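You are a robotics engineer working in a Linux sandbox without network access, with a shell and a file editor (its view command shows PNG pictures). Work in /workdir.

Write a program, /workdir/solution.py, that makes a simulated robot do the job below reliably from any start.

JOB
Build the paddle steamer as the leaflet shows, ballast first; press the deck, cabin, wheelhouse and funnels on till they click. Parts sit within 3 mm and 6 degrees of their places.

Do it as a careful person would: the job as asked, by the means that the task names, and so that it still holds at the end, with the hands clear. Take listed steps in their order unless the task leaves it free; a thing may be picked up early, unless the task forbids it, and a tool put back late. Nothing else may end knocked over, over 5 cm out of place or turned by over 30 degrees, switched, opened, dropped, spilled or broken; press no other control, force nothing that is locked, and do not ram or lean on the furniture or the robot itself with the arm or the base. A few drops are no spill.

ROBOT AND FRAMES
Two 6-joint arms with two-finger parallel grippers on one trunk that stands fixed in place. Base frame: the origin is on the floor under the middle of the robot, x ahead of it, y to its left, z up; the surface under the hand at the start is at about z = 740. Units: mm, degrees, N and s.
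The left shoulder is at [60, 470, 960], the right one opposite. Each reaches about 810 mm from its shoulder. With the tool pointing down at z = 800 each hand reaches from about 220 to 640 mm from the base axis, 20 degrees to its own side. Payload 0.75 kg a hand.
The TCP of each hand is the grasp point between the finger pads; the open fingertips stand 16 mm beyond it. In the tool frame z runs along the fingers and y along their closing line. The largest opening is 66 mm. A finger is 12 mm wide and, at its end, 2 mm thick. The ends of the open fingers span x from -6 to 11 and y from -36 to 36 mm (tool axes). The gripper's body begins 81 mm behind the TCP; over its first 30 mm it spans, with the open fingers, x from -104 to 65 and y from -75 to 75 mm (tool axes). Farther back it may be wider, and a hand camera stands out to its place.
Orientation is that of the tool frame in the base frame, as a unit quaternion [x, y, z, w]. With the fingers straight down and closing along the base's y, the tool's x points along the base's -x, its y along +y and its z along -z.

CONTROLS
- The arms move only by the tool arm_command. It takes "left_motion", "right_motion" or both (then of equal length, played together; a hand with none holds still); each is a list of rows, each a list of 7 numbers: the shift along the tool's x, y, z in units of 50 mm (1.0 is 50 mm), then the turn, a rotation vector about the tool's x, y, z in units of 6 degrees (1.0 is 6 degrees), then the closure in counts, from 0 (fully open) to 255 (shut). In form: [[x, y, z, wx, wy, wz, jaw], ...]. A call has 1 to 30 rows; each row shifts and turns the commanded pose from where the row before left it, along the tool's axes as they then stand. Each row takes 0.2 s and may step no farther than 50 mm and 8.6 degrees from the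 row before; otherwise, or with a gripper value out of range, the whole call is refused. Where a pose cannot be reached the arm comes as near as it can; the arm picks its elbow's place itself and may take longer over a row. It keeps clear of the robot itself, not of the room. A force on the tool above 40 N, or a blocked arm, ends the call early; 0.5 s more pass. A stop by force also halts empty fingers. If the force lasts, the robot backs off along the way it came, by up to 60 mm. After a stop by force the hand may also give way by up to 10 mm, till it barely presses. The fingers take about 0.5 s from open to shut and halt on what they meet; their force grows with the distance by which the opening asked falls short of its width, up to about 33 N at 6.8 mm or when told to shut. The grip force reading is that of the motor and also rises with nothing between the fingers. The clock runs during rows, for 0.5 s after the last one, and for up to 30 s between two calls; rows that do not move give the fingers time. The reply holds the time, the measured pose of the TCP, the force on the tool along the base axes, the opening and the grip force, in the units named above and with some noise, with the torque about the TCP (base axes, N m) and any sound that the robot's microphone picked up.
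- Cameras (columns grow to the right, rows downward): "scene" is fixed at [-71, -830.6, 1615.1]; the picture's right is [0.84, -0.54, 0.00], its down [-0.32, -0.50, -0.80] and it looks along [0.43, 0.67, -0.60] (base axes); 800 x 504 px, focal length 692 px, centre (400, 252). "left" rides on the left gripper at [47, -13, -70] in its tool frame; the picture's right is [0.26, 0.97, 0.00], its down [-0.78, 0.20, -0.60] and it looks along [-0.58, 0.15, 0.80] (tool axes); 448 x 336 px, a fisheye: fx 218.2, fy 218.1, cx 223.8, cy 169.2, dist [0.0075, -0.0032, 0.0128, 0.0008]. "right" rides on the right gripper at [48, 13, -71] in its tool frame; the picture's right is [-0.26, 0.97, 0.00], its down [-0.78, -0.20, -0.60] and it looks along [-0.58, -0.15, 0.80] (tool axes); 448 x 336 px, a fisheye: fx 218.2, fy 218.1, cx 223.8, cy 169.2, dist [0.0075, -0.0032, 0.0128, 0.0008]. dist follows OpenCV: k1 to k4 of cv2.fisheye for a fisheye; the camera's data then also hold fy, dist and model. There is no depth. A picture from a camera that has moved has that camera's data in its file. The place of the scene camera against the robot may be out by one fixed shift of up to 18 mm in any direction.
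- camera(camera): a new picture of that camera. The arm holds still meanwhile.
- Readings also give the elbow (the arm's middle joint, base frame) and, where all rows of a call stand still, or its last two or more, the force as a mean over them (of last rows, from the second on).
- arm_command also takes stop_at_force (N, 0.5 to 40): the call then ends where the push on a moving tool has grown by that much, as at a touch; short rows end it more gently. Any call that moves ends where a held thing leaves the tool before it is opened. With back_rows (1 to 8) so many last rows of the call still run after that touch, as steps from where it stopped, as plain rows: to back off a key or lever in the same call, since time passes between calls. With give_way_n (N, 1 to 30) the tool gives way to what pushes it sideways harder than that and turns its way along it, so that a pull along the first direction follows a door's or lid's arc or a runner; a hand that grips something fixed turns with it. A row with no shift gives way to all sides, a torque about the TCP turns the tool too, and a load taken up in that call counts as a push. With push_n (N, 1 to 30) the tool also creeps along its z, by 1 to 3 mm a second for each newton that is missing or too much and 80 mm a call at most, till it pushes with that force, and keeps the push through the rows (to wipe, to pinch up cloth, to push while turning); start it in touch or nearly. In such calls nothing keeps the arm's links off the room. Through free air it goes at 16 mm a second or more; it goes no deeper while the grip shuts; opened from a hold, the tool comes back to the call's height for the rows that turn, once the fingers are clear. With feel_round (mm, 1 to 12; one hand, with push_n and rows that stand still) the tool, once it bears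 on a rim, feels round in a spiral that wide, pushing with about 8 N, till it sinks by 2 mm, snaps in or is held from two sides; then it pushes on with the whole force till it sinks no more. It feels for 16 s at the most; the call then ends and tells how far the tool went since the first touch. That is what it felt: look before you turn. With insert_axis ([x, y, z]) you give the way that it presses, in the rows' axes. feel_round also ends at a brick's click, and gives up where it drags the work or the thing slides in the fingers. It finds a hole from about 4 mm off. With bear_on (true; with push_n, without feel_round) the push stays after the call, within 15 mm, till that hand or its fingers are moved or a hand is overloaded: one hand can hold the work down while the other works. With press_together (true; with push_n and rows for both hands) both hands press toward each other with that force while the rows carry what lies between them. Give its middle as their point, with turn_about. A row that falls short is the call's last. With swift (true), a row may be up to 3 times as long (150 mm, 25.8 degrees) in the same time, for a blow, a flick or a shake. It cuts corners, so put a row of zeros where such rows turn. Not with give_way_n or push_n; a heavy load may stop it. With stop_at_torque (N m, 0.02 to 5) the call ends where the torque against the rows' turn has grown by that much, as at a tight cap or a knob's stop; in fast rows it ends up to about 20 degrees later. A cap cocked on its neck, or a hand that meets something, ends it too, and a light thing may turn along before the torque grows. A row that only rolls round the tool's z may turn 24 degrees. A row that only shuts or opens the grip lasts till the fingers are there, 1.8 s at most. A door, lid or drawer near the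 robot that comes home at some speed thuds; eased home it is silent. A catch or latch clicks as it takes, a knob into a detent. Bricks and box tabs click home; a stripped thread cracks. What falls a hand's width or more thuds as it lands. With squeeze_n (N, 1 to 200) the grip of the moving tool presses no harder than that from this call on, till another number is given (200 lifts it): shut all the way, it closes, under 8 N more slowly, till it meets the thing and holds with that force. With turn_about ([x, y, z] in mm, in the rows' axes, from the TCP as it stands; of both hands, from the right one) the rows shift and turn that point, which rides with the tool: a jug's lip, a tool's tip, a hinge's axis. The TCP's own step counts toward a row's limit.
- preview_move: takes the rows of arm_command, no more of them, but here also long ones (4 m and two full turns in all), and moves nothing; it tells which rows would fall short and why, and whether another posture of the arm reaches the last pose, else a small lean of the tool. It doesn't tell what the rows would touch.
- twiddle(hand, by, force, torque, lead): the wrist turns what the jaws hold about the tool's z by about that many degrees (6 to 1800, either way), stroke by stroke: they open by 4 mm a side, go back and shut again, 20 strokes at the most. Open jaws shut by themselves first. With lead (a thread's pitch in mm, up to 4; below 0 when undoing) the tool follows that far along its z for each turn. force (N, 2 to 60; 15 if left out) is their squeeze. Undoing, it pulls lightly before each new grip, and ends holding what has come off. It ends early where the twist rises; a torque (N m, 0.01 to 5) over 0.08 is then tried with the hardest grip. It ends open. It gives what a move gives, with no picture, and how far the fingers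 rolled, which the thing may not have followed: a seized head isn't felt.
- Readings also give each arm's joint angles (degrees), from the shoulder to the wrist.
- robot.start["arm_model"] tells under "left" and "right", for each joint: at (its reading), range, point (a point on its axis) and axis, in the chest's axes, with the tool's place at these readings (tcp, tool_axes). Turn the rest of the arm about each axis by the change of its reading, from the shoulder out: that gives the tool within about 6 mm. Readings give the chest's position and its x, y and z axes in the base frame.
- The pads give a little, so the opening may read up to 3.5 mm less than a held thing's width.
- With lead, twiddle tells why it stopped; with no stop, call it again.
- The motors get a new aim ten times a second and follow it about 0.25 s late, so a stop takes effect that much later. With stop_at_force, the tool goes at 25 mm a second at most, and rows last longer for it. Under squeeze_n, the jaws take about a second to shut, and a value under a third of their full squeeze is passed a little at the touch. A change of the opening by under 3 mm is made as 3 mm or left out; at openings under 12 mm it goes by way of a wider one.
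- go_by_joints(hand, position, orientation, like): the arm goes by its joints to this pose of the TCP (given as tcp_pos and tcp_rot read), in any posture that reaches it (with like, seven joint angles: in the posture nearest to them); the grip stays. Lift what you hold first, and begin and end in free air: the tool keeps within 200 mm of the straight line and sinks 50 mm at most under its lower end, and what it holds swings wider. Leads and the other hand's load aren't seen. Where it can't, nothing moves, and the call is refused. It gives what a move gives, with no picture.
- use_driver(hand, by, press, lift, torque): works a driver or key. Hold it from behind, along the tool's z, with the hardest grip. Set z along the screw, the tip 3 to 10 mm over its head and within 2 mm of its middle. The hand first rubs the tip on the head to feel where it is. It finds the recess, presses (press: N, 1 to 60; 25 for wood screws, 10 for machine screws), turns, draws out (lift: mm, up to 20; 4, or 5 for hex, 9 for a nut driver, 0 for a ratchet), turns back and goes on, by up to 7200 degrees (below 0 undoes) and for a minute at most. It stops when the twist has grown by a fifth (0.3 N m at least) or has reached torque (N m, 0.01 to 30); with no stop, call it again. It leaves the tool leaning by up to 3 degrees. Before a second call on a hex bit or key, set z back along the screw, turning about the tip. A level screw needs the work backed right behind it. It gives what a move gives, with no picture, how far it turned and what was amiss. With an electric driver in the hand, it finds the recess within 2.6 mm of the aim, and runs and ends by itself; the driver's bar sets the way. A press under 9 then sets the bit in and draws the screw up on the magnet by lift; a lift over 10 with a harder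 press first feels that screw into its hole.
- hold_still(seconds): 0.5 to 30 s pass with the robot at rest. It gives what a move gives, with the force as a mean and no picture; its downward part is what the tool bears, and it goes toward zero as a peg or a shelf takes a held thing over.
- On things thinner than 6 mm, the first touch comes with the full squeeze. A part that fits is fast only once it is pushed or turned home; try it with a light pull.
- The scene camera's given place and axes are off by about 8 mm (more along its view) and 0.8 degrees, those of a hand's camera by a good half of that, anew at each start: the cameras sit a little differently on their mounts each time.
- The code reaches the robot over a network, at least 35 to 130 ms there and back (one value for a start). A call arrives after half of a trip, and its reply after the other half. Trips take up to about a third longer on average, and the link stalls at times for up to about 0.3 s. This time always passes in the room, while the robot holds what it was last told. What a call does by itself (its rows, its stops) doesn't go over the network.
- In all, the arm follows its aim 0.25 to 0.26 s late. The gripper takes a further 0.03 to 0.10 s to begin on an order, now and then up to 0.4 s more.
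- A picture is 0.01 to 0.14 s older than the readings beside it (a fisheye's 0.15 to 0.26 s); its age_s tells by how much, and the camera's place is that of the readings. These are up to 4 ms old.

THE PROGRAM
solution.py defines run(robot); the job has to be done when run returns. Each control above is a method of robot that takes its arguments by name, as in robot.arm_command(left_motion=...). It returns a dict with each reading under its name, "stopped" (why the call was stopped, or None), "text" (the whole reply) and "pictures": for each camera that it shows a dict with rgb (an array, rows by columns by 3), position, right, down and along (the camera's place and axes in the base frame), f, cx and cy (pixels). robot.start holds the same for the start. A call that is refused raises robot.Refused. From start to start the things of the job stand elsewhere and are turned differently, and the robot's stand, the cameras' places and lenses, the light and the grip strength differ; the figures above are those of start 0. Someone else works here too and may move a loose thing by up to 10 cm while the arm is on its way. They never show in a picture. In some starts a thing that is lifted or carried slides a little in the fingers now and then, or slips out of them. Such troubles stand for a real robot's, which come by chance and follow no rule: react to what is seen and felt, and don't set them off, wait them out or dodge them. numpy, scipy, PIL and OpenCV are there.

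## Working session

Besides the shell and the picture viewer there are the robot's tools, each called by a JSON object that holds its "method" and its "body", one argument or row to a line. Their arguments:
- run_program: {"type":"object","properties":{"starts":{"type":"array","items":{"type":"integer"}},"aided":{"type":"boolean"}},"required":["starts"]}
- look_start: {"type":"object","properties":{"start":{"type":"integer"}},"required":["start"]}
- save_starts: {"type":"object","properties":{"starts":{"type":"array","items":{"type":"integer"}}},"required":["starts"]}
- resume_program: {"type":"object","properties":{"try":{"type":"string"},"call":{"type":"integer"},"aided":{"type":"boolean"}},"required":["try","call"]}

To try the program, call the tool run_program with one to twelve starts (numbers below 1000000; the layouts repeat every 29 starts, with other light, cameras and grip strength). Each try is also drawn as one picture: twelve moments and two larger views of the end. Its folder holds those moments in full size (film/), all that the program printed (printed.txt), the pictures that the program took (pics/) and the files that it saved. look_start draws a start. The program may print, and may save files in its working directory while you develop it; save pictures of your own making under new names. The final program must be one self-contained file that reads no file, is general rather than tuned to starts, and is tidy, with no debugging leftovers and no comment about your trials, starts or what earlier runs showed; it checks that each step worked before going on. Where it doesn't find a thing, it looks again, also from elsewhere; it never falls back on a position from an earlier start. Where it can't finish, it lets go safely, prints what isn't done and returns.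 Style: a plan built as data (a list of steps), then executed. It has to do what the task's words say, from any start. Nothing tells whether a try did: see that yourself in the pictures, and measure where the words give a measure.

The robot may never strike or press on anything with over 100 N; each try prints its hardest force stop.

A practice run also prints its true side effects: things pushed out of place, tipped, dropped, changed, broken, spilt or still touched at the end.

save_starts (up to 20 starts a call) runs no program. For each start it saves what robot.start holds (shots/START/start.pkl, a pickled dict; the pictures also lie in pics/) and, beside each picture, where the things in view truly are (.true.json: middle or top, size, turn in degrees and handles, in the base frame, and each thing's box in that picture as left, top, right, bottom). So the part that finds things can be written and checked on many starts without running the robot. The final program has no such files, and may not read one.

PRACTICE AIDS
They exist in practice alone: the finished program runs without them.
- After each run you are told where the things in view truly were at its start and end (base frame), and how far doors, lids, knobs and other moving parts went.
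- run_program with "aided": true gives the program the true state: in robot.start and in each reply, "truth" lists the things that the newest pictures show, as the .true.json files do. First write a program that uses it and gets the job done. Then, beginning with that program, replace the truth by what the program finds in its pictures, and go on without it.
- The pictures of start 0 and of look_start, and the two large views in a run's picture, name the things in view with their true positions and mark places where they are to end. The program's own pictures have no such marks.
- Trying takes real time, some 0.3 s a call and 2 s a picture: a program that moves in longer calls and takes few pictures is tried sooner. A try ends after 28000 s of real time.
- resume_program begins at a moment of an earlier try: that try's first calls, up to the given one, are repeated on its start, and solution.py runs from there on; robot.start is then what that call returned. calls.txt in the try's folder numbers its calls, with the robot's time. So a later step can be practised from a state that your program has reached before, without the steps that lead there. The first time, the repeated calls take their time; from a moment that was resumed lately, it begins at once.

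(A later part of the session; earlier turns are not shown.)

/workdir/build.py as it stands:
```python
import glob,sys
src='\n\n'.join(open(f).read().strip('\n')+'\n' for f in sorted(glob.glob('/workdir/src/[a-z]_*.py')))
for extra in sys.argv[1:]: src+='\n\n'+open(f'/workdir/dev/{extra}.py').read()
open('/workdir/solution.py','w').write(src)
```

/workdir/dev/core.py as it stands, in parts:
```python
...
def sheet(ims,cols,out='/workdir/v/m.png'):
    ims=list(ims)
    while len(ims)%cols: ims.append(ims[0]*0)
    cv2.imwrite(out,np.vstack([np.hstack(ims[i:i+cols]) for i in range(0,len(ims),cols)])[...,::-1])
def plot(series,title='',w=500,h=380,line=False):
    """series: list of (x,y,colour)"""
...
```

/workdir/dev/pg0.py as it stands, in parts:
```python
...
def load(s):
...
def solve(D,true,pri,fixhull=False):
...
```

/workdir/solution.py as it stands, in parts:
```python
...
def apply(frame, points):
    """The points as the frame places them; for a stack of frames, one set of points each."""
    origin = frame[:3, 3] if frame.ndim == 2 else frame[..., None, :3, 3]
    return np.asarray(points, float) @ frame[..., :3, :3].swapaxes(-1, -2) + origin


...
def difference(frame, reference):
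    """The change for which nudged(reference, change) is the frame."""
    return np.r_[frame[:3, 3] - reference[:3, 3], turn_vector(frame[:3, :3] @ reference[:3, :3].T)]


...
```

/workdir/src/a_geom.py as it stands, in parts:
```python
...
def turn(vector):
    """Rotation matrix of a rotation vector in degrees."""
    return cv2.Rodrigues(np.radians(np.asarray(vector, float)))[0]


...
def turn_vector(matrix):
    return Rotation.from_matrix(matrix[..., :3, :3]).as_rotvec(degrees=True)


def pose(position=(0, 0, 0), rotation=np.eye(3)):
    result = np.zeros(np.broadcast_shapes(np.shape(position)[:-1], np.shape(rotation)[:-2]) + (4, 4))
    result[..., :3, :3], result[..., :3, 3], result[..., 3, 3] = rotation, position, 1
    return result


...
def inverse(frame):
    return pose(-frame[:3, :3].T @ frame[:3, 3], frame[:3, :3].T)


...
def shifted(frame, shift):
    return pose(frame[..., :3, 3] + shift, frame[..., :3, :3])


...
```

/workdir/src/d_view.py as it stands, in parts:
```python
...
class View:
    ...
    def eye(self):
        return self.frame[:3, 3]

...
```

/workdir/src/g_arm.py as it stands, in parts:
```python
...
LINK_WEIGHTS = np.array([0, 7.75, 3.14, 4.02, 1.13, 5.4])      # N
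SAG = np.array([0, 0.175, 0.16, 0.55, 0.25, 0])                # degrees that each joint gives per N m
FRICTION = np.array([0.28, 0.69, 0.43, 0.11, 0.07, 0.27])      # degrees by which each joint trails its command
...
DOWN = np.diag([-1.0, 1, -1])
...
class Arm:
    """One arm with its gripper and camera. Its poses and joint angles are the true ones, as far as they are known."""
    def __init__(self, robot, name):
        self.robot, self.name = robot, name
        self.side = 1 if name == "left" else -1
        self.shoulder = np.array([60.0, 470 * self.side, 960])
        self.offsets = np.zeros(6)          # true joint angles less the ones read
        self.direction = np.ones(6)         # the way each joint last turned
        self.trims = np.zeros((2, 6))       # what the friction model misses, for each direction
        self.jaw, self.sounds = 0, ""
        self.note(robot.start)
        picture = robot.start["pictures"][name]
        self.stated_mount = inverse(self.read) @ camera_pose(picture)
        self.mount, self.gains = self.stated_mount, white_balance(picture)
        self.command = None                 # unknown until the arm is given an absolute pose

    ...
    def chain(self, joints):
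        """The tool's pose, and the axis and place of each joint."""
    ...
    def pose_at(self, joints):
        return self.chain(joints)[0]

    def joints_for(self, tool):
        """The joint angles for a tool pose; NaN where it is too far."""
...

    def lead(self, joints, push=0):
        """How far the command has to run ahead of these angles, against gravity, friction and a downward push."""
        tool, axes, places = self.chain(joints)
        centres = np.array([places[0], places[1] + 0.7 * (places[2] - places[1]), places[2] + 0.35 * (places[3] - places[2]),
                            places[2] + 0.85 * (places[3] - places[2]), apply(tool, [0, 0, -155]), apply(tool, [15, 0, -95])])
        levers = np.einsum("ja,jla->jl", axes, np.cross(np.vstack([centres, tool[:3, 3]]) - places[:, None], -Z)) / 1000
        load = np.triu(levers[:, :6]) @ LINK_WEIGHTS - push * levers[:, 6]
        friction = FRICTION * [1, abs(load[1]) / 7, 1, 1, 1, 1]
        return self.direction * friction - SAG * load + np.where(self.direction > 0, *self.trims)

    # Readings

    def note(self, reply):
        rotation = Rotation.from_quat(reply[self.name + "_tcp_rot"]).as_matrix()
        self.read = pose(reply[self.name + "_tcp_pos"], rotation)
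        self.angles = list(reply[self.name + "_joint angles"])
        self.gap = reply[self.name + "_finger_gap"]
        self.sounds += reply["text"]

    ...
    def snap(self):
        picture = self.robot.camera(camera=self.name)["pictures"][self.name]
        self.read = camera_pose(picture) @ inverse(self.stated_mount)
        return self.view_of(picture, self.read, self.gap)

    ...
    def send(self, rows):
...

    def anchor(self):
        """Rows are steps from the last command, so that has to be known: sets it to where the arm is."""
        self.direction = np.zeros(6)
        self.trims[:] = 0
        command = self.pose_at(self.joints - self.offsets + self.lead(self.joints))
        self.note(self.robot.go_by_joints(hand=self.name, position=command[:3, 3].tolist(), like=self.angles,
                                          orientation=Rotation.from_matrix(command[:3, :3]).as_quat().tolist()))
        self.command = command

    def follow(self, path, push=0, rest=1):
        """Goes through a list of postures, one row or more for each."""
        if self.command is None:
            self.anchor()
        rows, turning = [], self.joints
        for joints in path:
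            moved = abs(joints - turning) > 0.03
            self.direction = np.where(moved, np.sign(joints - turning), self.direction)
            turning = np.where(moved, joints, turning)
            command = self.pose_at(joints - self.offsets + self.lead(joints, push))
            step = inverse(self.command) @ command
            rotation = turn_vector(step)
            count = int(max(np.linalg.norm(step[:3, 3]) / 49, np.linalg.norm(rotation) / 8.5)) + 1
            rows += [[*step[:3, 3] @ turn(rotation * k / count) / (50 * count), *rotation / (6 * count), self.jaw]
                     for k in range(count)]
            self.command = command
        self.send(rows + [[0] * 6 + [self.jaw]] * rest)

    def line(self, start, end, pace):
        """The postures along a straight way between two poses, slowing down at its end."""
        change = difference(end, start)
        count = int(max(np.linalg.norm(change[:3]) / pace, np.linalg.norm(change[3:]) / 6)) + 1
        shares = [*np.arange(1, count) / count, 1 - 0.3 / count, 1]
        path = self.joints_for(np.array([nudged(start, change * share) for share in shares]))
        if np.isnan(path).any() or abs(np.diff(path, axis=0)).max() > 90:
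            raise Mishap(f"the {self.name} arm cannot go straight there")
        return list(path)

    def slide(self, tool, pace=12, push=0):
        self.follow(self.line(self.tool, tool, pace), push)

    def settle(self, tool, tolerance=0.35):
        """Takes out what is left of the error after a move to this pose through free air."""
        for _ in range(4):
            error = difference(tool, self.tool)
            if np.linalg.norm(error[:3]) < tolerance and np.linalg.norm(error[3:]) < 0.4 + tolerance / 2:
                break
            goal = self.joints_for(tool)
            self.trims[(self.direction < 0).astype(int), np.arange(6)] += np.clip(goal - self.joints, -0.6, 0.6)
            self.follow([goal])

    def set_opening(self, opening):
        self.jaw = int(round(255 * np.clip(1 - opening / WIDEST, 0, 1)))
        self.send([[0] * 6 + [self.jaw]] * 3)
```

```bash
cd /workdir; cat > dev/t_step.py <<'E'
def run(robot):
    rng=np.random.default_rng(0); log=[]
    a=Arm(robot,'left'); s=1
    goj=lambda T:a.follow(list(np.linspace(a.joints,a.joints_for(T),int(abs(a.joints-a.joints_for(T)).max()/5)+3)[1:]))
    T=pose([280,-20,830],turn(Z*90)@DOWN); goj(shifted(T,Z*25)); a.slide(T)
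    def rec(tag,r): a.note(r); log.append((tag,r['time'],a.joints_for(a.command),a.joints,a.read[:3,3].copy(),r['left_force']))
    def hold(n,tag,dt=.5):
        for _ in range(n): rec(tag,robot.hold_still(seconds=dt))
    hold(8,'h'); hold(3,'h',4)
    def cmd(dq,tag,n=1):
        c=a.pose_at(a.joints_for(a.command)+dq); step=inverse(a.command)@c; a.command=c; rot=turn_vector(step)
        rec(tag,robot.arm_command(left_motion=[[float(v) for v in [*step[:3,3]@turn(rot*k/n)/50/n,*rot/6/n,0]] for k in range(n)]))
    for j,amp in ((0,.1),(1,.2),(2,.15)):
        for sg,n in ((1,12),(-1,14),(1,12)):
            for k in range(n): cmd(np.eye(6)[j]*amp*sg,f's{j}')
            hold(3,f's{j}',1)
    for j in (0,1,2):
        for sg in (-1,1):
            cmd(np.eye(6)[j]*2*sg,f'b{j}'); hold(4,f'b{j}'); hold(1,f'b{j}',4)
    pickle.dump(log,open('out.pkl','wb'))
E
python build.py count t_step
```

```text
(no output)
```

{"method": "run_program", "body": {
  "starts": [3],
  "aided": true
}}

```text
start 3: the program ran to its end; ended at 219 s after 191 calls; force stops 0; side effects: none; picture: runs/008_start3/film.png
truly, at the start (base frame, mm): toy steamer hull middle [490.0, 67.0, 760.0], turned -148.0 degrees; ballast block middle [460.0, 494.0, 750.0], turned -99.0 degrees; ballast block middle [521.0, 324.0, 758.0], turned 86.0 degrees; paddle wheel middle [543.0, 446.0, 774.0], turned -90.0 degrees; funnel top middle [561.0, -211.0, 755.0], turned 116.0 degrees; toy lifebuoy middle [500.0, -195.0, 760.0], turned -90.0 degrees; toy barrel middle [427.0, -366.0, 762.0], turned 57.0 degrees; funnel top middle [624.0, -203.0, 755.0], turned 151.0 degrees; toy lifebuoy middle [500.0, -275.0, 760.0], turned -90.0 degrees; toy barrel middle [355.0,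 -392.0, 750.0], turned -83.0 degrees; toy mast middle [610.0, -360.0, 796.0], turned -90.0 degrees; toy pennant middle [363.0, -273.0, 744.0], turned 82.0 degrees; steamer deck middle [749.0, 373.0, 761.0], turned -90.0 degrees; steamer cabin middle [643.0, 430.0, 770.0], turned -90.0 degrees; wheelhouse middle [612.0, 288.0, 763.0], turned 25.0 degrees; steamer funnel middle [663.0, -234.0, 758.0], turned -112.0 degrees
truly, at the end (base frame, mm): toy steamer hull middle [490.0, 67.0, 760.0], turned -148.0 degrees; ballast block middle [460.0, 494.0, 750.0], turned -99.0 degrees; ballast block middle [521.0, 324.0, 758.0], turned 86.0 degrees; paddle wheel middle [543.0, 446.0, 774.0], turned -90.0 degrees; funnel top middle [561.0, -211.0, 755.0], turned 116.0 degrees; toy lifebuoy middle [500.0, -195.0, 760.0], turned -90.0 degrees; toy barrel middle [427.0, -366.0, 762.0], turned 57.0 degrees; funnel top middle [624.0, -203.0, 755.0], turned 151.0 degrees; toy lifebuoy middle [500.0, -275.0, 760.0], turned -90.0 degrees; toy barrel middle [355.0, -392.0, 750.0], turned -83.0 degrees; toy mast middle [610.0, -360.0, 796.0], turned -90.0 degrees; toy pennant middle [363.0, -273.0, 744.0], turned 82.0 degrees; steamer deck middle [749.0, 373.0, 761.0], turned -90.0 degrees; steamer cabin middle [643.0, 430.0, 770.0], turned -90.0 degrees; wheelhouse middle [612.0, 288.0, 763.0], turned 25.0 degrees; steamer funnel middle [663.0, -234.0, 758.0], turned -112.0 degrees
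```

```bash
cd /workdir/dev; python - <<'E'
from core import *
L=pickle.load(open('../runs/008_start3/out.pkl','rb'))
for l in L:
    if l[0] in('h','b0','b1','b2'): print(l[0],round(l[1],1),l[2]-l[3],l[4],l[5])
ims=[]
for j in range(3):
    S=[l for l in L if l[0]==f's{j}']; c=np.array([l[2] for l in S]); q=np.array([l[3] for l in S]); t=np.array([l[1] for l in S])
    ims.append(plot([(c[:,j]-c[0,j],q[:,j]-q[0,j],(255,0,0))],f'j{j} read vs cmd',line=True))
    ims.append(plot([(t,q[:,k]-q[0,k],col) for k,col in enumerate([(255,0,0),(0,160,0),(0,0,255)])],f'j{j}',line=True))
sheet(ims[::2]+ims[1::2],3)
E
```

```text
h 8.6 [-0.37 -0.59 -0.03  0.09 -0.17 -0.36] [280.8 -19.7 830.5] [-0.2, -1.1, 2.4]
h 9.7 [-0.37 -0.54 -0.18  0.09 -0.06 -0.36] [280.7 -19.4 830.2] [0.0, -1.2, 0.9]
h 10.7 [-0.35 -0.63 -0.07  0.02 -0.23 -0.32] [280.6 -19.2 829.9] [0.0, -0.5, 1.5]
h 11.8 [-0.34 -0.62 -0.14  0.02 -0.18 -0.39] [280.5 -19.1 829.7] [-0.3, 0.0, 1.6]
h 12.9 [-0.32 -0.67 -0.12  0.02 -0.14 -0.36] [280.3 -19.3 829.3] [-1.0, -0.7, 0.6]
h 13.9 [-0.32 -0.73 -0.05  0.07 -0.26 -0.46] [280.1 -19.2 829.1] [0.5, 0.3, 0.9]
h 15.0 [-0.31 -0.72 -0.11  0.07 -0.21 -0.45] [280.  -19.1 828.9] [1.1, -0.5, 2.1]
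h 16.1 [-0.33 -0.69 -0.23  0.06 -0.13 -0.48] [280.1 -18.8 828.6] [-0.5, 0.2, 0.9]
h 20.6 [-0.31 -0.71 -0.3   0.11 -0.15 -0.47] [279.6 -18.5 828.1] [-0.4, 2.3, 0.5]
h 25.2 [-0.25 -0.75 -0.29 -0.   -0.15 -0.29] [279.4 -18.5 827.7] [-0.5, 1.6, 0.9]
h 29.8 [-0.22 -0.76 -0.36 -0.   -0.07 -0.26] [279.1 -18.5 827.3] [-0.9, 1.4, 0.4]
b0 161.7 [ 0.06 -1.15  0.16 -0.01 -0.4  -0.03] [263.3 -11.7 800.6] [-0.8, 2.4, 0.7]
b0 162.7 [ 0.08 -1.16  0.17 -0.01 -0.4  -0.01] [263.1 -11.8 800.6] [-1.0, 1.1, 0.2]
b0 163.8 [ 0.08 -1.16  0.17 -0.01 -0.4  -0.01] [263.1 -11.8 800.6] [-2.0, 1.6, 0.3]
b0 164.9 [ 0.12 -1.21  0.26 -0.12 -0.49  0.08] [263.1 -11.9 800.6] [-1.1, 1.6, 0.5]
b0 165.9 [ 0.12 -1.21  0.26 -0.12 -0.49  0.08] [263.1 -11.9 800.6] [-1.0, 1.9, 1.6]
b0 170.5 [ 0.12 -1.24  0.32 -0.12 -0.51  0.07] [263.2 -12.  800.5] [0.2, 1.8, 0.8]
b0 171.3 [ 0.1  -1.22  0.46  0.07 -0.69  0.01] [279.5  -5.  801.4] [-0.7, 3.8, -0.2]
b0 172.3 [ 0.09 -1.27  0.63  0.07 -0.82 -0.  ] [279.8  -5.3 801.8] [-2.6, 4.1, -0.5]
b0 173.4 [ 0.1  -1.21  0.54  0.03 -0.68  0.02] [279.9  -5.4 801.9] [-1.8, 3.1, 0.6]
b0 174.5 [ 0.09 -1.2   0.56  0.03 -0.72  0.01] [280.   -5.4 802.1] [-1.9, 3.8, 0.0]
b0 175.5 [ 0.08 -1.23  0.62  0.03 -0.74  0.01] [280.1  -5.5 802.1] [-1.2, 2.4, 0.4]
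b0 180.1 [ 0.08 -1.29  0.7   0.03 -0.76  0.01] [280.2  -5.7 801.9] [-0.7, 2.2, 1.4]
b1 180.9 [ 0.03 -2.63  0.67  0.11 -0.63 -0.16] [281.3  -7.5 807.8] [1.6, -4.3, -1.3]
b1 181.9 [ 0.06 -2.4   0.57  0.1  -0.4  -0.04] [281.4  -8.4 809.4] [2.2, -4.7, -2.0]
b1 183.0 [ 0.07 -2.36  0.52  0.1  -0.38 -0.03] [281.3  -8.3 809.5] [2.2, -4.0, -1.7]
b1 184.1 [ 0.07 -2.35  0.52  0.1  -0.4  -0.03] [281.3  -8.3 809.6] [1.6, -4.0, -1.0]
b1 185.1 [ 0.07 -2.31  0.48  0.1  -0.39 -0.03] [281.2  -8.2 809.8] [1.9, -3.3, -1.0]
b1 189.7 [ 0.09 -2.26  0.52  0.1  -0.49 -0.01] [281.1  -8.3 810.5] [1.2, -3.1, -1.1]
b1 190.5 [ 0.07 -0.63  0.27 -0.09 -0.05 -0.05] [281.5  -7.2 805.8] [0.9, -0.8, 0.1]
b1 191.5 [ 0.07 -0.63  0.16 -0.09  0.05 -0.05] [281.4  -7.  805.3] [-0.2, -0.3, 1.1]
b1 192.6 [ 0.07 -0.67  0.2  -0.09  0.06 -0.04] [281.4  -7.1 805.1] [0.9, -1.1, 0.7]
b1 193.7 [ 0.07 -0.65  0.09 -0.09  0.14 -0.04] [281.3  -6.9 804.8] [-0.1, -0.2, 0.1]
b1 194.7 [ 0.05 -0.63  0.03 -0.09  0.18 -0.06] [281.4  -6.7 804.7] [0.1, -1.5, 0.5]
b1 199.3 [ 0.06 -0.71 -0.09 -0.01  0.17 -0.08] [280.7  -6.  803.4] [-0.4, -0.9, 0.5]
b2 200.1 [ 0.07 -0.82 -0.54 -0.01 -0.29 -0.08] [283.4 -12.  809.7] [-2.6, 4.0, -0.3]
b2 201.1 [ 0.08 -0.8  -0.5  -0.05 -0.24 -0.05] [283.6 -12.4 810. ] [-2.3, 3.4, -0.4]
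b2 202.2 [ 0.08 -0.83 -0.44 -0.05 -0.26 -0.05] [283.7 -12.5 810. ] [-1.1, 3.7, -0.6]
b2 203.3 [ 0.06 -0.85 -0.41 -0.05 -0.28 -0.07] [283.9 -12.5 810. ] [-1.2, 2.3, 0.6]
b2 204.3 [ 0.06 -0.9  -0.31 -0.05 -0.33 -0.07] [284.  -12.7 810. ] [-1.8, 2.7, 0.1]
b2 208.9 [ 0.03 -0.86 -0.33  0.02 -0.21 -0.13] [284.2 -13.1 810.3] [-1.2, 3.1, 1.6]
b2 209.7 [ 0.04 -0.99  0.45  0.01 -0.44 -0.1 ] [280.8  -6.  803.4] [0.6, -1.8, 1.6]
b2 210.7 [ 0.05 -0.92  0.13 -0.06 -0.33 -0.08] [280.5  -4.8 802.5] [0.5, -1.4, 0.0]
b2 211.8 [ 0.04 -0.9   0.04 -0.06 -0.27 -0.09] [280.5  -4.6 802.3] [0.8, -1.3, 0.1]
b2 212.9 [ 0.01 -0.96  0.12 -0.02 -0.41 -0.05] [280.5  -4.4 802.2] [0.8, -0.5, 0.4]
b2 213.9 [ 0.02 -0.95  0.06 -0.02 -0.36 -0.04] [280.4  -4.3 802. ] [0.7, -1.4, 0.1]
b2 218.5 [ 0.01 -0.93 -0.09 -0.02 -0.22 -0.12] [280.3  -4.  801.4] [1.3, -1.3, -0.1]
```

View /workdir/v/m.png

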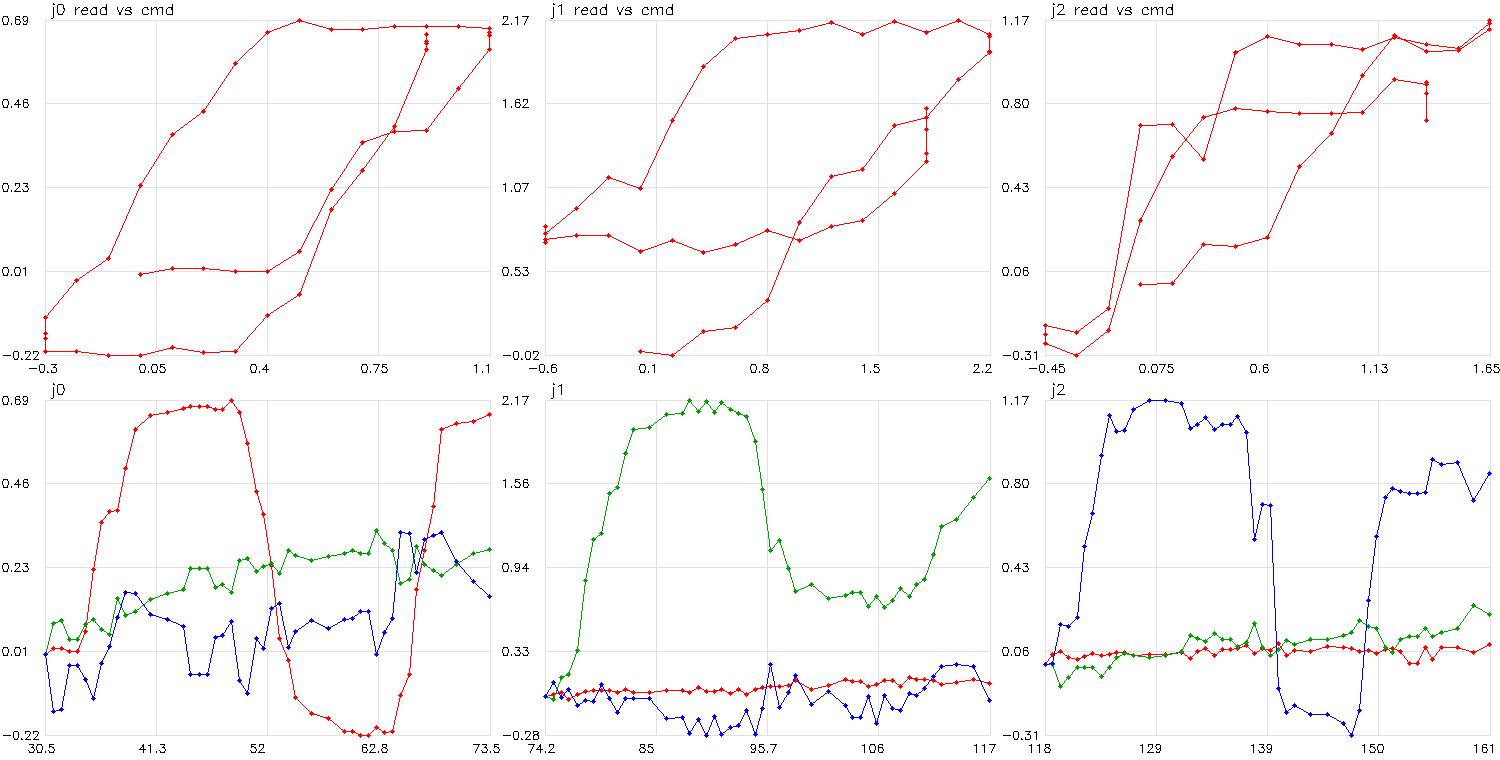

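```bash
cd /workdir
python - <<'E'
p='src/g_arm.py'; s=open(p).read()
s=s.replace('''        self.direction = np.ones(6)         # the way each joint last turned
        self.trims = np.zeros((2, 6))       # what the friction model misses, for each direction
''','')
a=s.index("    def lead("); b=s.index("    # Readings")
s=s[:a]+'''    def command_for(self, joints, direction=0, push=0):
        """The pose to command for these angles, allowing for gravity, friction and a downward push."""
        tool, axes, places = self.chain(joints)
        centres = np.array([places[0], places[1] + 0.7 * (places[2] - places[1]), places[2] + 0.35 * (places[3] - places[2]),
                            places[2] + 0.85 * (places[3] - places[2]), apply(tool, [0, 0, -155]), apply(tool, [15, 0, -95])])
        levers = np.einsum("ja,jla->jl", axes, np.cross(np.vstack([centres, tool[:3, 3]]) - places[:, None], -Z)) / 1000
        load = np.triu(levers[:, :6]) @ LINK_WEIGHTS - push * levers[:, 6]
        friction = FRICTION * [1, abs(load[1]) / 7, 1, 1, 1, 1]
        return self.pose_at(joints - self.offsets + direction * friction - SAG * load)

'''+s[b:]
a=s.index("    def anchor("); b=s.index("    def line(")
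s=s[:a]+'''    def anchor(self):
        """Rows are steps from the last command, so that has to be known: sets it to where the arm is."""
        command = self.command_for(self.joints)
        self.note(self.robot.go_by_joints(hand=self.name, position=command[:3, 3].tolist(), like=self.angles,
                                          orientation=Rotation.from_matrix(command[:3, :3]).as_quat().tolist()))
        self.command = command

    def rows_to(self, command):
        step, self.command = inverse(self.command) @ command, command
        rotation = turn_vector(step)
        count = int(max(np.linalg.norm(step[:3, 3]) / 49, np.linalg.norm(rotation) / 8.5)) + 1
        return [[*step[:3, 3] @ turn(rotation * k / count) / (50 * count), *rotation / (6 * count), self.jaw]
                for k in range(count)]

    def follow(self, path, push=0, effort=1):
        """Goes through a list of postures, and then eases off so that the joints do not creep on."""
        if self.command is None:
            self.anchor()
        rows, turning, direction = [], self.joints, np.zeros(6)
        for joints in [*path, path[-1], path[-1]]:
            moved = abs(joints - turning) > 0.04
            direction, turning = np.where(moved, np.sign(joints - turning), direction), np.where(moved, joints, turning)
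            rows += self.rows_to(self.command_for(joints, direction * effort, push))
        self.send(rows + self.rows_to(self.command_for(path[-1])))

'''+s[b:]
a=s.index("    def settle("); b=s.index("    def set_opening(")
s=s[:a]+'''    def settle(self, tool, point=(0, 0, 0), tolerance=0.3, tries=5):
        """Takes out what is left of the error at a point of the tool, above all sideways.

        Small steps are left to the wrist, whose joints hardly stick.
        """
        slack = np.array([tolerance, tolerance, 1, 0.7, 0.7, 0.7])
        for attempt in range(tries):
            joints = self.joints
            now, axes, places = self.chain(joints)
            error = np.r_[apply(tool, point) - apply(now, point), difference(tool, now)[3:]] / slack
            if abs(error).max() < 1:
                break
            slopes = np.c_[np.radians(np.cross(axes, apply(now, point) - places)), axes].T / slack[:, None]
            reluctance = np.array([60, 30, 30, 0.1, 0.1, 0.1])
            for _ in range(2):
                step = np.linalg.solve(slopes.T @ slopes + np.diag(reluctance), slopes.T @ error)
                reluctance = np.where(abs(step) < 0.25 * FRICTION * [1, 0.5, 1, 0, 0, 1], 1e9, 0.1)
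            self.follow([joints + step], effort=1 + 0.08 * attempt)

'''+s[b:]
open(p,'w').write(s)
E
python build.py count t_servo
```

```text
(no output)
```

{"method": "run_program", "body": {
  "starts": [3,12],
  "aided": true
}}

```text
start 3: the program ran to its end; ended at 738 s after 450 calls; force stops 0; side effects: none; picture: runs/009_start3/film.png
truly, at the start (base frame, mm): toy steamer hull middle [490.0, 67.0, 760.0], turned -148.0 degrees; ballast block middle [460.0, 494.0, 750.0], turned -99.0 degrees; ballast block middle [521.0, 324.0, 758.0], turned 86.0 degrees; paddle wheel middle [543.0, 446.0, 774.0], turned -90.0 degrees; funnel top middle [561.0, -211.0, 755.0], turned 116.0 degrees; toy lifebuoy middle [500.0, -195.0, 760.0], turned -90.0 degrees; toy barrel middle [427.0, -366.0, 762.0], turned 57.0 degrees; funnel top middle [624.0, -203.0, 755.0], turned 151.0 degrees; toy lifebuoy middle [500.0, -275.0, 760.0], turned -90.0 degrees; toy barrel middle [355.0, -392.0, 750.0], turned -83.0 degrees; toy mast middle [610.0, -360.0, 796.0], turned -90.0 degrees; toy pennant middle [363.0, -273.0, 744.0], turned 82.0 degrees; steamer deck middle [749.0, 373.0, 761.0], turned -90.0 degrees; steamer cabin middle [643.0, 430.0, 770.0], turned -90.0 degrees; wheelhouse middle [612.0, 288.0, 763.0], turned 25.0 degrees; steamer funnel middle [663.0, -234.0, 758.0], turned -112.0 degrees
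truly, at the end (base frame, mm): toy steamer hull middle [490.0, 67.0, 760.0], turned -148.0 degrees; ballast block middle [460.0, 494.0, 750.0], turned -99.0 degrees; ballast block middle [521.0, 324.0, 758.0], turned 86.0 degrees; paddle wheel middle [543.0, 446.0, 774.0], turned -90.0 degrees; funnel top middle [561.0, -211.0, 755.0], turned 116.0 degrees; toy barrel middle [427.0, -366.0, 762.0], turned 57.0 degrees; funnel top middle [624.0, -203.0, 755.0], turned 151.0 degrees; toy lifebuoy middle [500.0, -275.0, 760.0], turned -90.0 degrees; toy barrel middle [355.0, -392.0, 750.0], turned -83.0 degrees; toy mast middle [610.0, -360.0, 796.0], turned -90.0 degrees; toy pennant middle [363.0, -273.0, 744.0], turned 82.0 degrees; steamer deck middle [749.0, 373.0, 761.0], turned -90.0 degrees; steamer cabin middle [643.0, 430.0, 770.0], turned -90.0 degrees; wheelhouse middle [612.0, 288.0, 763.0], turned 25.0 degrees; steamer funnel middle [663.0, -234.0, 758.0], turned -112.0 degrees; steamer funnel middle [660.0, -275.0, 771.0], turned -90.0 degrees
creep [ 1.15 -0.73  0.72  0.12 -0.01 -0.02]
creep [ 1.    1.15  1.21  0.3   0.05 -0.09]
0 [4.18 2.32 1.82 0.21 0.15 0.58 1.48 1.21 0.91 0.35 0.22 0.2  4.48]
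1 [1.09 1.24 1.2  0.24 0.16 0.14 0.32 0.45 1.77 0.39 0.26 0.1  4.78]
2 [0.76 0.86 0.89 0.22 0.14 0.12 0.45 0.47 0.82 0.28 0.19 0.11 4.57]
3 [0.68 0.63 1.35 0.19 0.15 0.13 0.58 0.52 0.99 0.32 0.22 0.1  4.07]
4 [0.76 0.9  1.47 0.18 0.17 0.11 0.51 0.47 0.75 0.31 0.22 0.11 4.53]

start 12: the program ran to its end; ended at 714 s after 419 calls; force stops 0; side effects: none; picture: runs/009_start12/film.png
truly, at the start (base frame, mm): toy steamer hull middle [456.0, -116.0, 760.0], turned -28.0 degrees; ballast block middle [494.0, 423.0, 750.0], turned 156.0 degrees; ballast block middle [510.0, 170.0, 758.0], turned -90.0 degrees; paddle wheel middle [515.0, 336.0, 774.0], turned -90.0 degrees; funnel top middle [635.0, -341.0, 755.0], turned 97.0 degrees; toy lifebuoy middle [500.0, -295.0, 760.0], turned -90.0 degrees; toy barrel middle [455.0, -318.0, 762.0], turned 24.0 degrees; funnel top middle [617.0, -297.0, 755.0], turned -108.0 degrees; toy lifebuoy middle [500.0, -375.0, 760.0], turned -90.0 degrees; toy barrel middle [392.0, -401.0, 762.0], turned -38.0 degrees; toy mast middle [610.0, -460.0, 796.0], turned -90.0 degrees; toy pennant middle [366.0, -481.0, 744.0], turned -104.0 degrees; steamer deck middle [720.0, 263.0, 761.0], turned -90.0 degrees; steamer cabin middle [615.0, 320.0, 770.0], turned -90.0 degrees; wheelhouse middle [615.0, 190.0, 763.0], turned -90.0 degrees; steamer funnel middle [660.0, -295.0, 771.0], turned -90.0 degrees
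truly, at the end (base frame, mm): toy steamer hull middle [456.0, -116.0, 760.0], turned -28.0 degrees; ballast block middle [494.0, 423.0, 750.0], turned 156.0 degrees; ballast block middle [510.0, 170.0, 758.0], turned -90.0 degrees; paddle wheel middle [515.0, 336.0, 774.0], turned -90.0 degrees; funnel top middle [635.0, -341.0, 755.0], turned 97.0 degrees; toy lifebuoy middle [500.0, -295.0, 760.0], turned -90.0 degrees; funnel top middle [617.0, -297.0, 755.0], turned -108.0 degrees; toy lifebuoy middle [500.0, -375.0, 760.0], turned -90.0 degrees; toy barrel middle [392.0, -401.0, 762.0], turned -38.0 degrees; toy mast middle [610.0, -460.0, 796.0], turned -90.0 degrees; toy pennant middle [366.0, -481.0, 744.0], turned -104.0 degrees; steamer deck middle [720.0, 263.0, 761.0], turned -90.0 degrees; steamer cabin middle [615.0, 320.0, 770.0], turned -90.0 degrees; wheelhouse middle [615.0, 190.0, 763.0], turned -90.0 degrees; steamer funnel middle [660.0, -295.0, 771.0], turned -90.0 degrees; steamer funnel middle [589.0, -337.0, 758.0], turned 121.0 degrees
creep [ 1.3  -1.18  1.05 -0.04 -0.02 -0.02]
creep [ 0.05  0.72  0.37  0.22  0.05 -0.02]
0 [0.85 0.91 0.81 0.17 0.12 0.18 0.46 0.63 1.38 0.67 0.29 0.14 3.9 ]
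1 [0.74 1.39 1.38 0.19 0.14 0.13 0.37 0.48 0.58 0.46 0.24 0.14 4.17]
2 [0.65 0.89 1.32 0.2  0.16 0.18 0.5  0.4  0.68 0.39 0.29 0.13 4.6 ]
3 [0.62 1.05 1.15 0.19 0.15 0.11 0.52 0.69 0.86 0.5  0.35 0.16 4.51]
4 [0.6  1.   1.95 0.23 0.1  0.14 0.3  0.49 0.64 0.54 0.35 0.13 4.21]
```

```bash
cd /workdir; cat > dev/t_step.py <<'E'
def run(robot):
    rng=np.random.default_rng(0); log=[]
    a=Arm(robot,'left'); s=1
    goj=lambda T:a.follow(list(np.linspace(a.joints,a.joints_for(T),int(abs(a.joints-a.joints_for(T)).max()/5)+3)[1:]))
    mode=int(robot.start['left_tcp_pos'][0]*10)%2
    T=pose([280,-20,830],turn(Z*90)@DOWN); goj(shifted(T,Z*25)); a.slide(T); q0=a.joints_for(T)
    for k in range(100):
        a.snap() if k%25==0 else 0
        q=a.joints; p=a.tool; step=rng.normal(size=6)*[.12,.25,.2,.25,.25,0]
        if k%2: step[:3]=0
        step*=np.where(abs(q-q0)>.6,-np.sign(step*(q-q0)),1)
        n=1 if k%4<2 else 3
        a.follow([q+step*(i+1)/n for i in range(n)]); log.append((k,n,step,a.joints-q,difference(a.pose_at(q+step),p),difference(a.tool,p)))
        if k%10==0:
            p=a.tool; a.note(robot.hold_still(seconds=3)); print(k,difference(a.tool,p)[:3])
    pickle.dump(log,open('out.pkl','wb'))
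E
python build.py count t_step
```

```text
(no output)
```

{"method": "run_program", "body": {
  "starts": [3],
  "aided": true
}}

```text
start 3: the program ran to its end; ended at 203 s after 117 calls; force stops 0; side effects: none; picture: runs/010_start3/film.png
truly, at the start (base frame, mm): toy steamer hull middle [490.0, 67.0, 760.0], turned -148.0 degrees; ballast block middle [460.0, 494.0, 750.0], turned -99.0 degrees; ballast block middle [521.0, 324.0, 758.0], turned 86.0 degrees; paddle wheel middle [543.0, 446.0, 774.0], turned -90.0 degrees; funnel top middle [561.0, -211.0, 755.0], turned 116.0 degrees; toy lifebuoy middle [500.0, -195.0, 760.0], turned -90.0 degrees; toy barrel middle [427.0, -366.0, 762.0], turned 57.0 degrees; funnel top middle [624.0, -203.0, 755.0], turned 151.0 degrees; toy lifebuoy middle [500.0, -275.0, 760.0], turned -90.0 degrees; toy barrel middle [355.0, -392.0, 750.0], turned -83.0 degrees; toy mast middle [610.0, -360.0, 796.0], turned -90.0 degrees; toy pennant middle [363.0, -273.0, 744.0], turned 82.0 degrees; steamer deck middle [749.0, 373.0, 761.0], turned -90.0 degrees; steamer cabin middle [643.0, 430.0, 770.0], turned -90.0 degrees; wheelhouse middle [612.0, 288.0, 763.0], turned 25.0 degrees; steamer funnel middle [663.0, -234.0, 758.0], turned -112.0 degrees
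truly, at the end (base frame, mm): toy steamer hull middle [490.0, 67.0, 760.0], turned -148.0 degrees; ballast block middle [460.0, 494.0, 750.0], turned -99.0 degrees; paddle wheel middle [543.0, 446.0, 774.0], turned -90.0 degrees; funnel top middle [561.0, -211.0, 755.0], turned 116.0 degrees; toy lifebuoy middle [500.0, -195.0, 760.0], turned -90.0 degrees; toy barrel middle [427.0, -366.0, 762.0], turned 57.0 degrees; funnel top middle [624.0, -203.0, 755.0], turned 151.0 degrees; toy lifebuoy middle [500.0, -275.0, 760.0], turned -90.0 degrees; toy barrel middle [355.0, -392.0, 750.0], turned -83.0 degrees; toy mast middle [610.0, -360.0, 796.0], turned -90.0 degrees; toy pennant middle [363.0, -273.0, 744.0], turned 82.0 degrees; steamer deck middle [749.0, 373.0, 761.0], turned -90.0 degrees; steamer cabin middle [643.0, 430.0, 770.0], turned -90.0 degrees; wheelhouse middle [612.0, 288.0, 763.0], turned 25.0 degrees; steamer funnel middle [663.0, -234.0, 758.0], turned -112.0 degrees; steamer funnel middle [660.0, -275.0, 771.0], turned -90.0 degrees
0 [ 0.7 -1.3  1.4]
10 [ 0.1 -0.   0.5]
20 [-0.  -0.3  0. ]
30 [ 0.  -0.2  0.2]
40 [ 0.3 -0.4  0.5]
50 [ 0.4 -0.7  0.9]
60 [ 0.  -0.1  0.3]
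70 [-0.   0.2  0.3]
80 [-0.1 -0.1  0.1]
90 [ 0.  -0.2  0.4]
```

```bash
cd /workdir/dev; python - <<'E'
from core import *
L=pickle.load(open('../runs/010_start3/out.pkl','rb'))
n=np.array([l[1] for l in L]); k=np.array([l[0] for l in L]); S,G,P,Q=[np.array([l[i] for l in L]) for i in (2,3,4,5)]
ims=[plot([(S[n==1,j],G[n==1,j],(255,0,0)),(S[n==3,j],G[n==3,j],(0,0,255))],f'j{j}',400,330) for j in range(5)]
w=k%2==1
ims+=[plot([(P[w&(n==1),j],Q[w&(n==1),j],(255,0,0)),(P[w&(n==3),j],Q[w&(n==3),j],(0,0,255))],f'wrist only xyz{j}',400,330) for j in range(3)]
sheet(ims,4)
for m in (w,~w):
  for nn in (1,3): print(nn,(Q-P)[m&(n==nn)].mean(0),(Q-P)[m&(n==nn)].std(0))
E
```

```text
1 [-0.08 -0.45  0.4  -0.14 -0.    0.02] [0.58 0.64 0.85 0.14 0.16 0.08]
3 [ 0.04 -0.38  0.4  -0.1  -0.01  0.04] [0.48 0.59 0.71 0.18 0.11 0.07]
1 [-0.04 -0.35  0.2  -0.09 -0.02 -0.  ] [0.92 0.85 1.05 0.2  0.13 0.11]
3 [-0.13 -0.25  0.08 -0.07  0.04 -0.  ] [0.53 0.88 0.97 0.19 0.14 0.08]
```

View /workdir/v/m.png

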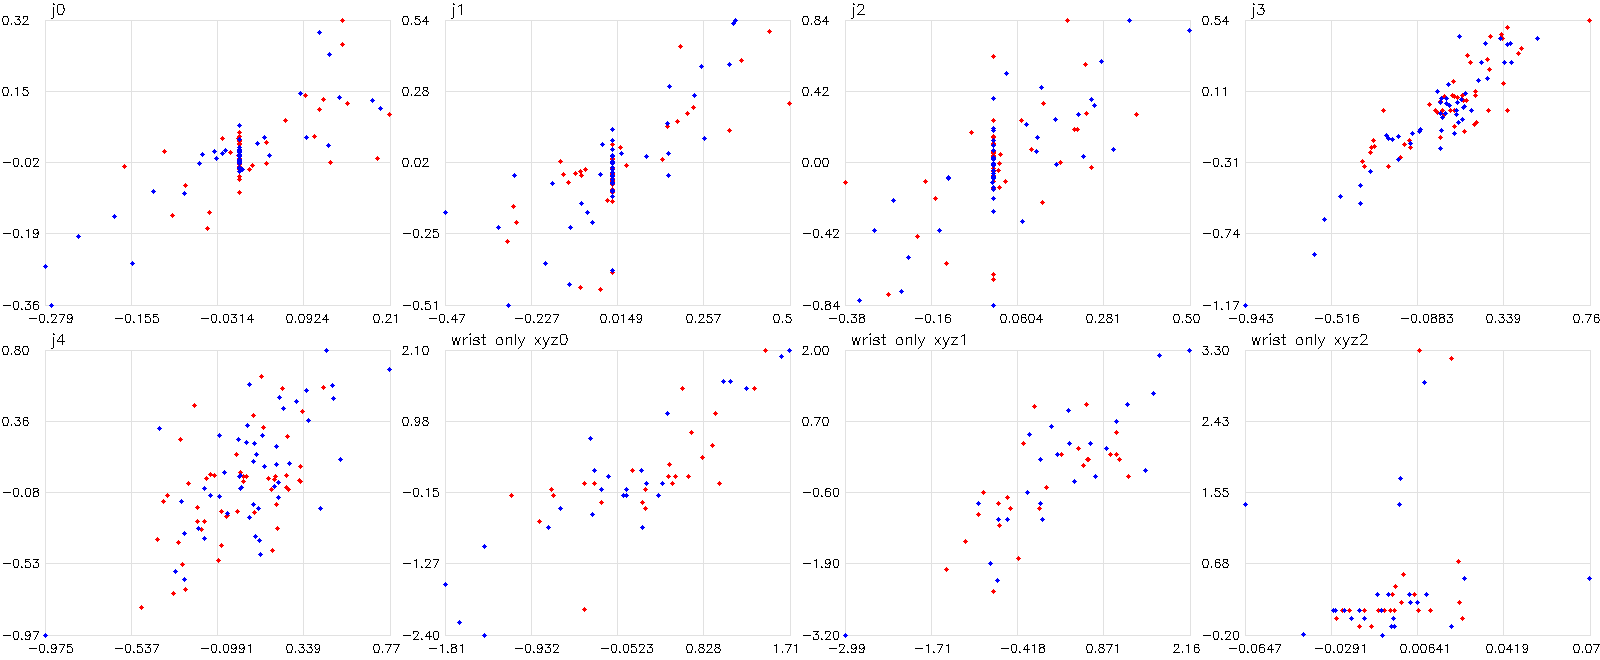

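```bash
cd /workdir/dev; python - <<'E'
from core import *
L=pickle.load(open('../runs/010_start3/out.pkl','rb'))
for l in L[:56]: print(l[0],l[1],l[2][:5],l[3][:5],l[4][:3],l[5][:3])
E
head -30 ../runs/010_start3/calls.txt | cut -c1-200
```

```text
0 1 [ 0.02 -0.03  0.13  0.03 -0.13] [-0.03 -0.45  0.35 -0.16  0.03] [ 0.16  0.21 -0.32] [-1.15  0.46  2.52]
1 1 [ 0.    0.   -0.   -0.32 -0.16] [ 0.04  0.03 -0.11 -0.23  0.  ] [-0.73 -0.93  0.01] [-0.1 -0.6  0.3]
2 3 [-0.28 -0.05  0.25 -0.18 -0.14] [-0.26 -0.21  0.37 -0.16 -0.1 ] [-3.23 -0.68 -0.72] [-3.2 -0.2  0.1]
3 3 [ 0.    0.    0.    0.34 -0.17] [ 0.01 -0.01 -0.    0.29 -0.37] [ 1.27 -0.07 -0.01] [ 1.5 -0.8  0.1]
4 1 [ 0.11  0.02 -0.15 -0.23 -0.11] [ 0.04  0.07 -0.21 -0.34  0.02] [ 0.69 -0.92  0.53] [-0.3 -1.1  0.4]
5 1 [ 0.    0.   -0.    0.14 -0.05] [-0.02 -0.04  0.06  0.09 -0.23] [ 0.48  0.01 -0.  ] [ 0.3 -0.5  0.1]
6 3 [-0.08 -0.03  0.16  0.37 -0.31] [-0.09 -0.03  0.25  0.4  -0.57] [ 0.59 -0.12 -0.47] [ 0.7 -0.5 -1. ]
7 3 [ 0.    0.    0.   -0.08  0.36] [ 0.01  0.04 -0.08 -0.13  0.36] [-0.75  1.06 -0.02] [-0.7  0.7  0. ]
8 1 [ 0.22  0.33  0.07 -0.3  -0.  ] [ 0.09  0.13  0.25 -0.22  0.15] [ 0.51  1.41 -3.44] [-0.7  2.  -2.5]
9 1 [ 0.    0.    0.    0.17 -0.3 ] [-0.03 -0.05  0.06  0.29 -0.39] [ 0.94 -0.71 -0.  ] [ 1.1 -0.8  0.2]
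10 3 [-0.05 -0.29  0.35 -0.12  0.08] [-0.   -0.51  0.84 -0.2  -0.16] [-1.41  0.96  1.02] [-1.7  2.2  0.6]
11 3 [ 0.   -0.    0.   -0.55  0.01] [-0.03  0.04 -0.05 -0.65  0.02] [-1.67 -0.7   0.02] [-2.2 -1.1 -0.1]
12 1 [ 0.12  0.15  0.36  0.33 -0.17] [ 0.13  0.15  0.28  0.45 -0.27] [ 1.34  2.43 -3.26] [ 2.1  1.9 -2.8]
13 1 [ 0.    0.   -0.    0.16 -0.09] [-0.01 -0.09  0.1   0.33 -0.51] [ 0.61 -0.09 -0.  ] [ 1.5 -0.9  0.3]
14 3 [-0.15  0.16 -0.12  0.32  0.19] [-0.26  0.05 -0.09  0.43 -0.05] [-0.51  0.21 -0.91] [-0.7 -0.9 -0. ]
15 3 [ 0.    0.   -0.   -0.18  0.06] [ 0.02  0.02 -0.01 -0.3  -0.24] [-0.64 -0.04 -0.  ] [-0.4 -1.1 -0.1]
16 1 [ 0.02 -0.15 -0.27 -0.35  0.13] [-0.03  0.02 -0.78 -0.34  0.64] [-0.36 -1.57  2.72] [-0.5 -2.2  3.7]
17 1 [ 0.    0.    0.   -0.32 -0.18] [ 0.03 -0.13  0.1  -0.25 -0.32] [-0.7  -0.99  0.02] [-0.2 -1.   0.7]
18 3 [-0.27  0.1  -0.12  0.03  0.02] [-0.36  0.04 -0.09  0.05 -0.06] [-2.13 -1.28 -0.33] [-2.7 -1.8  0.1]
19 3 [-0.   -0.    0.    0.18  0.21] [ 0.01 -0.05  0.07 -0.   -0.02] [ 0.25  0.91 -0.02] [-0.   0.2  0.1]
20 1 [0.09 0.21 0.02 0.36 0.03] [ 0.14  0.19 -0.15  0.5   0.01] [ 1.62  1.42 -2.08] [ 2.8  0.9 -1.1]
21 1 [ 0.    0.    0.   -0.26  0.26] [-0.01 -0.05  0.12  0.   -0.07] [-1.14  0.49 -0.02] [-0.2  0.2 -0.1]
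22 3 [ 0.04  0.33 -0.    0.26  0.35] [-0.    0.37 -0.12  0.19  0.55] [ 0.37  2.28 -3.13] [-0.3  2.2 -3. ]
23 3 [0.   0.   0.   0.11 0.09] [ 0.01 -0.09  0.19 -0.03 -0.36] [ 0.19  0.44 -0.  ] [ 0.2 -0.4 -0.1]
24 1 [ 0.04 -0.09 -0.38 -0.03  0.2 ] [-0.02 -0.44 -0.12  0.04 -0.16] [ 0.84 -1.25  2.74] [ 0.8 -2.   4.8]
25 1 [ 0.    0.   -0.   -0.13  0.  ] [-0.09 -0.39  0.62 -0.18 -0.2 ] [-0.39 -0.16  0.  ] [-2.    0.96  0.54]
26 3 [ 0.04  0.03 -0.24 -0.6   0.13] [ 0.04  0.05 -0.76 -0.86  0.27] [-1.19 -1.32  0.95] [-1.1 -3.6  3.4]
27 3 [ 0.   -0.   -0.    0.01  0.02] [-0.03 -0.11  0.2   0.11 -0.05] [ 0.01  0.09 -0.  ] [-0.2  0.6 -0. ]
28 1 [0.2  0.23 0.21 0.01 0.23] [-0.01  0.22  0.2  -0.01  0.56] [ 0.79  2.94 -3.28] [-1.5  3.1 -3.1]
29 1 [ 0.    0.    0.    0.26 -0.48] [ 0.03 -0.1   0.15  0.3  -0.8 ] [ 1.45 -1.2   0.02] [ 2.1 -1.5  0.2]
30 3 [-0.02  0.26  0.12  0.05  0.11] [ 0.    0.1   0.44 -0.02 -0.18] [-0.7   1.42 -3.1 ] [-0.8  1.7 -3.2]
31 3 [0.   0.   0.   0.12 0.49] [-0.    0.09 -0.15  0.44  0.58] [-0.33  1.71 -0.04] [ 0.7  1.9 -0.2]
32 1 [ 0.13 -0.01 -0.06  0.41  0.32] [-0.02 -0.13  0.17  0.34  0.08] [2.04 1.76 0.38] [0.5 1.2 0.3]
33 1 [ 0.   -0.    0.   -0.15 -0.4 ] [ 0.01  0.08 -0.15 -0.21 -0.38] [ 0.1  -1.48  0.03] [ 0.2 -2.  -0. ]
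34 3 [ 0.1  -0.12  0.03 -0.32  0.12] [ 0.04 -0.43  0.52 -0.37 -0.47] [-0.26  0.23  0.96] [-0.8 -0.2  1.5]
35 3 [ 0.   -0.   -0.    0.15  0.05] [0.01 0.01 0.02 0.02 0.23] [ 0.36  0.35 -0.01] [-0.2  0.9 -0.2]
36 1 [-0.    0.14 -0.17  0.77  0.02] [ 0.04  0.03 -0.11  0.54  0.04] [ 2.49  0.51 -0.45] [2.1 0.5 0.3]
37 1 [ 0.   -0.   -0.    0.34  0.25] [-0.06  0.02 -0.03  0.16 -0.05] [ 0.67  1.24 -0.02] [ 0.1 -0.3  0. ]
38 3 [-0.06  0.25 -0.14 -0.37  0.3 ] [-0.02  0.37 -0.4  -0.45  0.48] [-1.94  0.1  -1.69] [-1.7 -0.3 -1.5]
39 3 [ 0.    0.    0.   -0.24  0.78] [-0.02 -0.03  0.03 -0.15  0.68] [-1.81  2.16 -0.03] [-1.6  2.   0.1]
40 1 [ 0.16 -0.09  0.17 -0.12  0.44] [ 0.12 -0.03  0.   -0.22  0.57] [ 0.07  2.46 -0.04] [-0.4  1.9  0.3]
41 1 [ 0.    0.    0.   -0.31 -0.05] [-0.02 -0.07  0.1  -0.18 -0.23] [-0.85 -0.57  0.01] [-0.6 -0.7  0.1]
42 3 [ 0.13  0.23  0.16  0.21 -0.17] [ 0.02  0.26 -0.01  0.18 -0.06] [ 1.43  1.46 -2.96] [ 0.6  0.6 -2.4]
43 3 [ 0.    0.    0.   -0.11 -0.27] [ 0.   -0.09  0.13 -0.14 -0.34] [ 0.04 -1.    0.  ] [-0.1 -0.8  0.2]
44 1 [-0.    0.19 -0.12  0.05 -0.35] [-0.    0.44 -0.59 -0.03 -0.1 ] [ 0.72 -1.26 -1.19] [ 0.9 -2.3 -1.2]
45 1 [ 0.    0.    0.    0.33 -0.24] [ 0.01 -0.03 -0.03  0.43 -0.03] [ 1.35 -0.33 -0.  ] [1.5 0.3 0.4]
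46 3 [ 0.   -0.19 -0.26  0.36  0.11] [-0.04 -0.36 -0.22  0.4  -0.38] [ 1.65 -0.75  3.03] [ 2.2 -2.6  4.5]
47 3 [ 0.    0.   -0.    0.03 -0.27] [ 0.07 -0.06  0.02 -0.12 -0.62] [ 0.46 -0.82  0.03] [ 1.1 -1.9  0.5]
48 1 [-0.08  0.18  0.23 -0.36  0.16] [-0.07  0.17  0.58 -0.31  0.  ] [-2.61  1.21 -2.94] [-2.9  2.4 -4.5]
49 1 [0.   0.   0.   0.08 0.32] [-0.03 -0.03  0.04  0.   -0.01] [-0.22  1.1  -0.02] [-0.3  0.   0.1]
50 3 [ 0.14  0.16  0.11 -0.94  0.07] [ 0.13 -0.03  0.15 -1.17  0.59] [-2.03  0.35 -2.03] [-3.43  1.43 -0.38]
51 3 [ 0.    0.   -0.    0.1  -0.07] [ 0.   -0.02 -0.02  0.    0.04] [ 0.4  -0.07 -0.01] [-0.   0.   0.3]
52 1 [ 0.15 -0.28  0.21  0.04 -0.2 ] [ 0.26 -0.15  0.2   0.08 -0.26] [1.51 0.4  1.58] [2.6 0.9 0.4]
53 1 [ 0.    0.    0.    0.14 -0.28] [-0.04 -0.09  0.15  0.06 -0.53] [ 0.81 -0.68  0.01] [ 0.4 -1.2  0.1]
54 3 [ 0.11 -0.03  0.08  0.09  0.02] [ 0.29  0.08  0.22 -0.14  0.02] [ 1.1   0.96 -0.16] [ 1.5  2.2 -1.9]
55 3 [0.   0.   0.   0.06 0.09] [-0.03  0.01 -0.09  0.07  0.22] [ 0.04  0.36 -0.01] [-0.2  0.3  0.3]
1 0.8 s go_by_joints
2 6.4 s arm_command
3 8.3 s arm_command
4 8.4 s camera
5 9.8 s arm_command
6 13.4 s hold_still
7 14.7 s arm_command
8 16.5 s arm_command
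9 18.3 s arm_command
10 19.7 s arm_command
11 21.1 s arm_command
12 22.9 s arm_command
13 24.6 s arm_command
14 26.0 s arm_command
15 27.4 s arm_command
16 29.2 s arm_command
17 32.7 s hold_still
18 34.5 s arm_command
19 35.9 s arm_command
20 37.3 s arm_command
21 39.1 s arm_command
22 40.8 s arm_command
23 42.2 s arm_command
24 43.6 s arm_command
25 45.4 s arm_command
26 47.2 s arm_command
27 48.5 s arm_command
28 52.1 s hold_still
29 53.5 s arm_command
30 55.3 s arm_command
```

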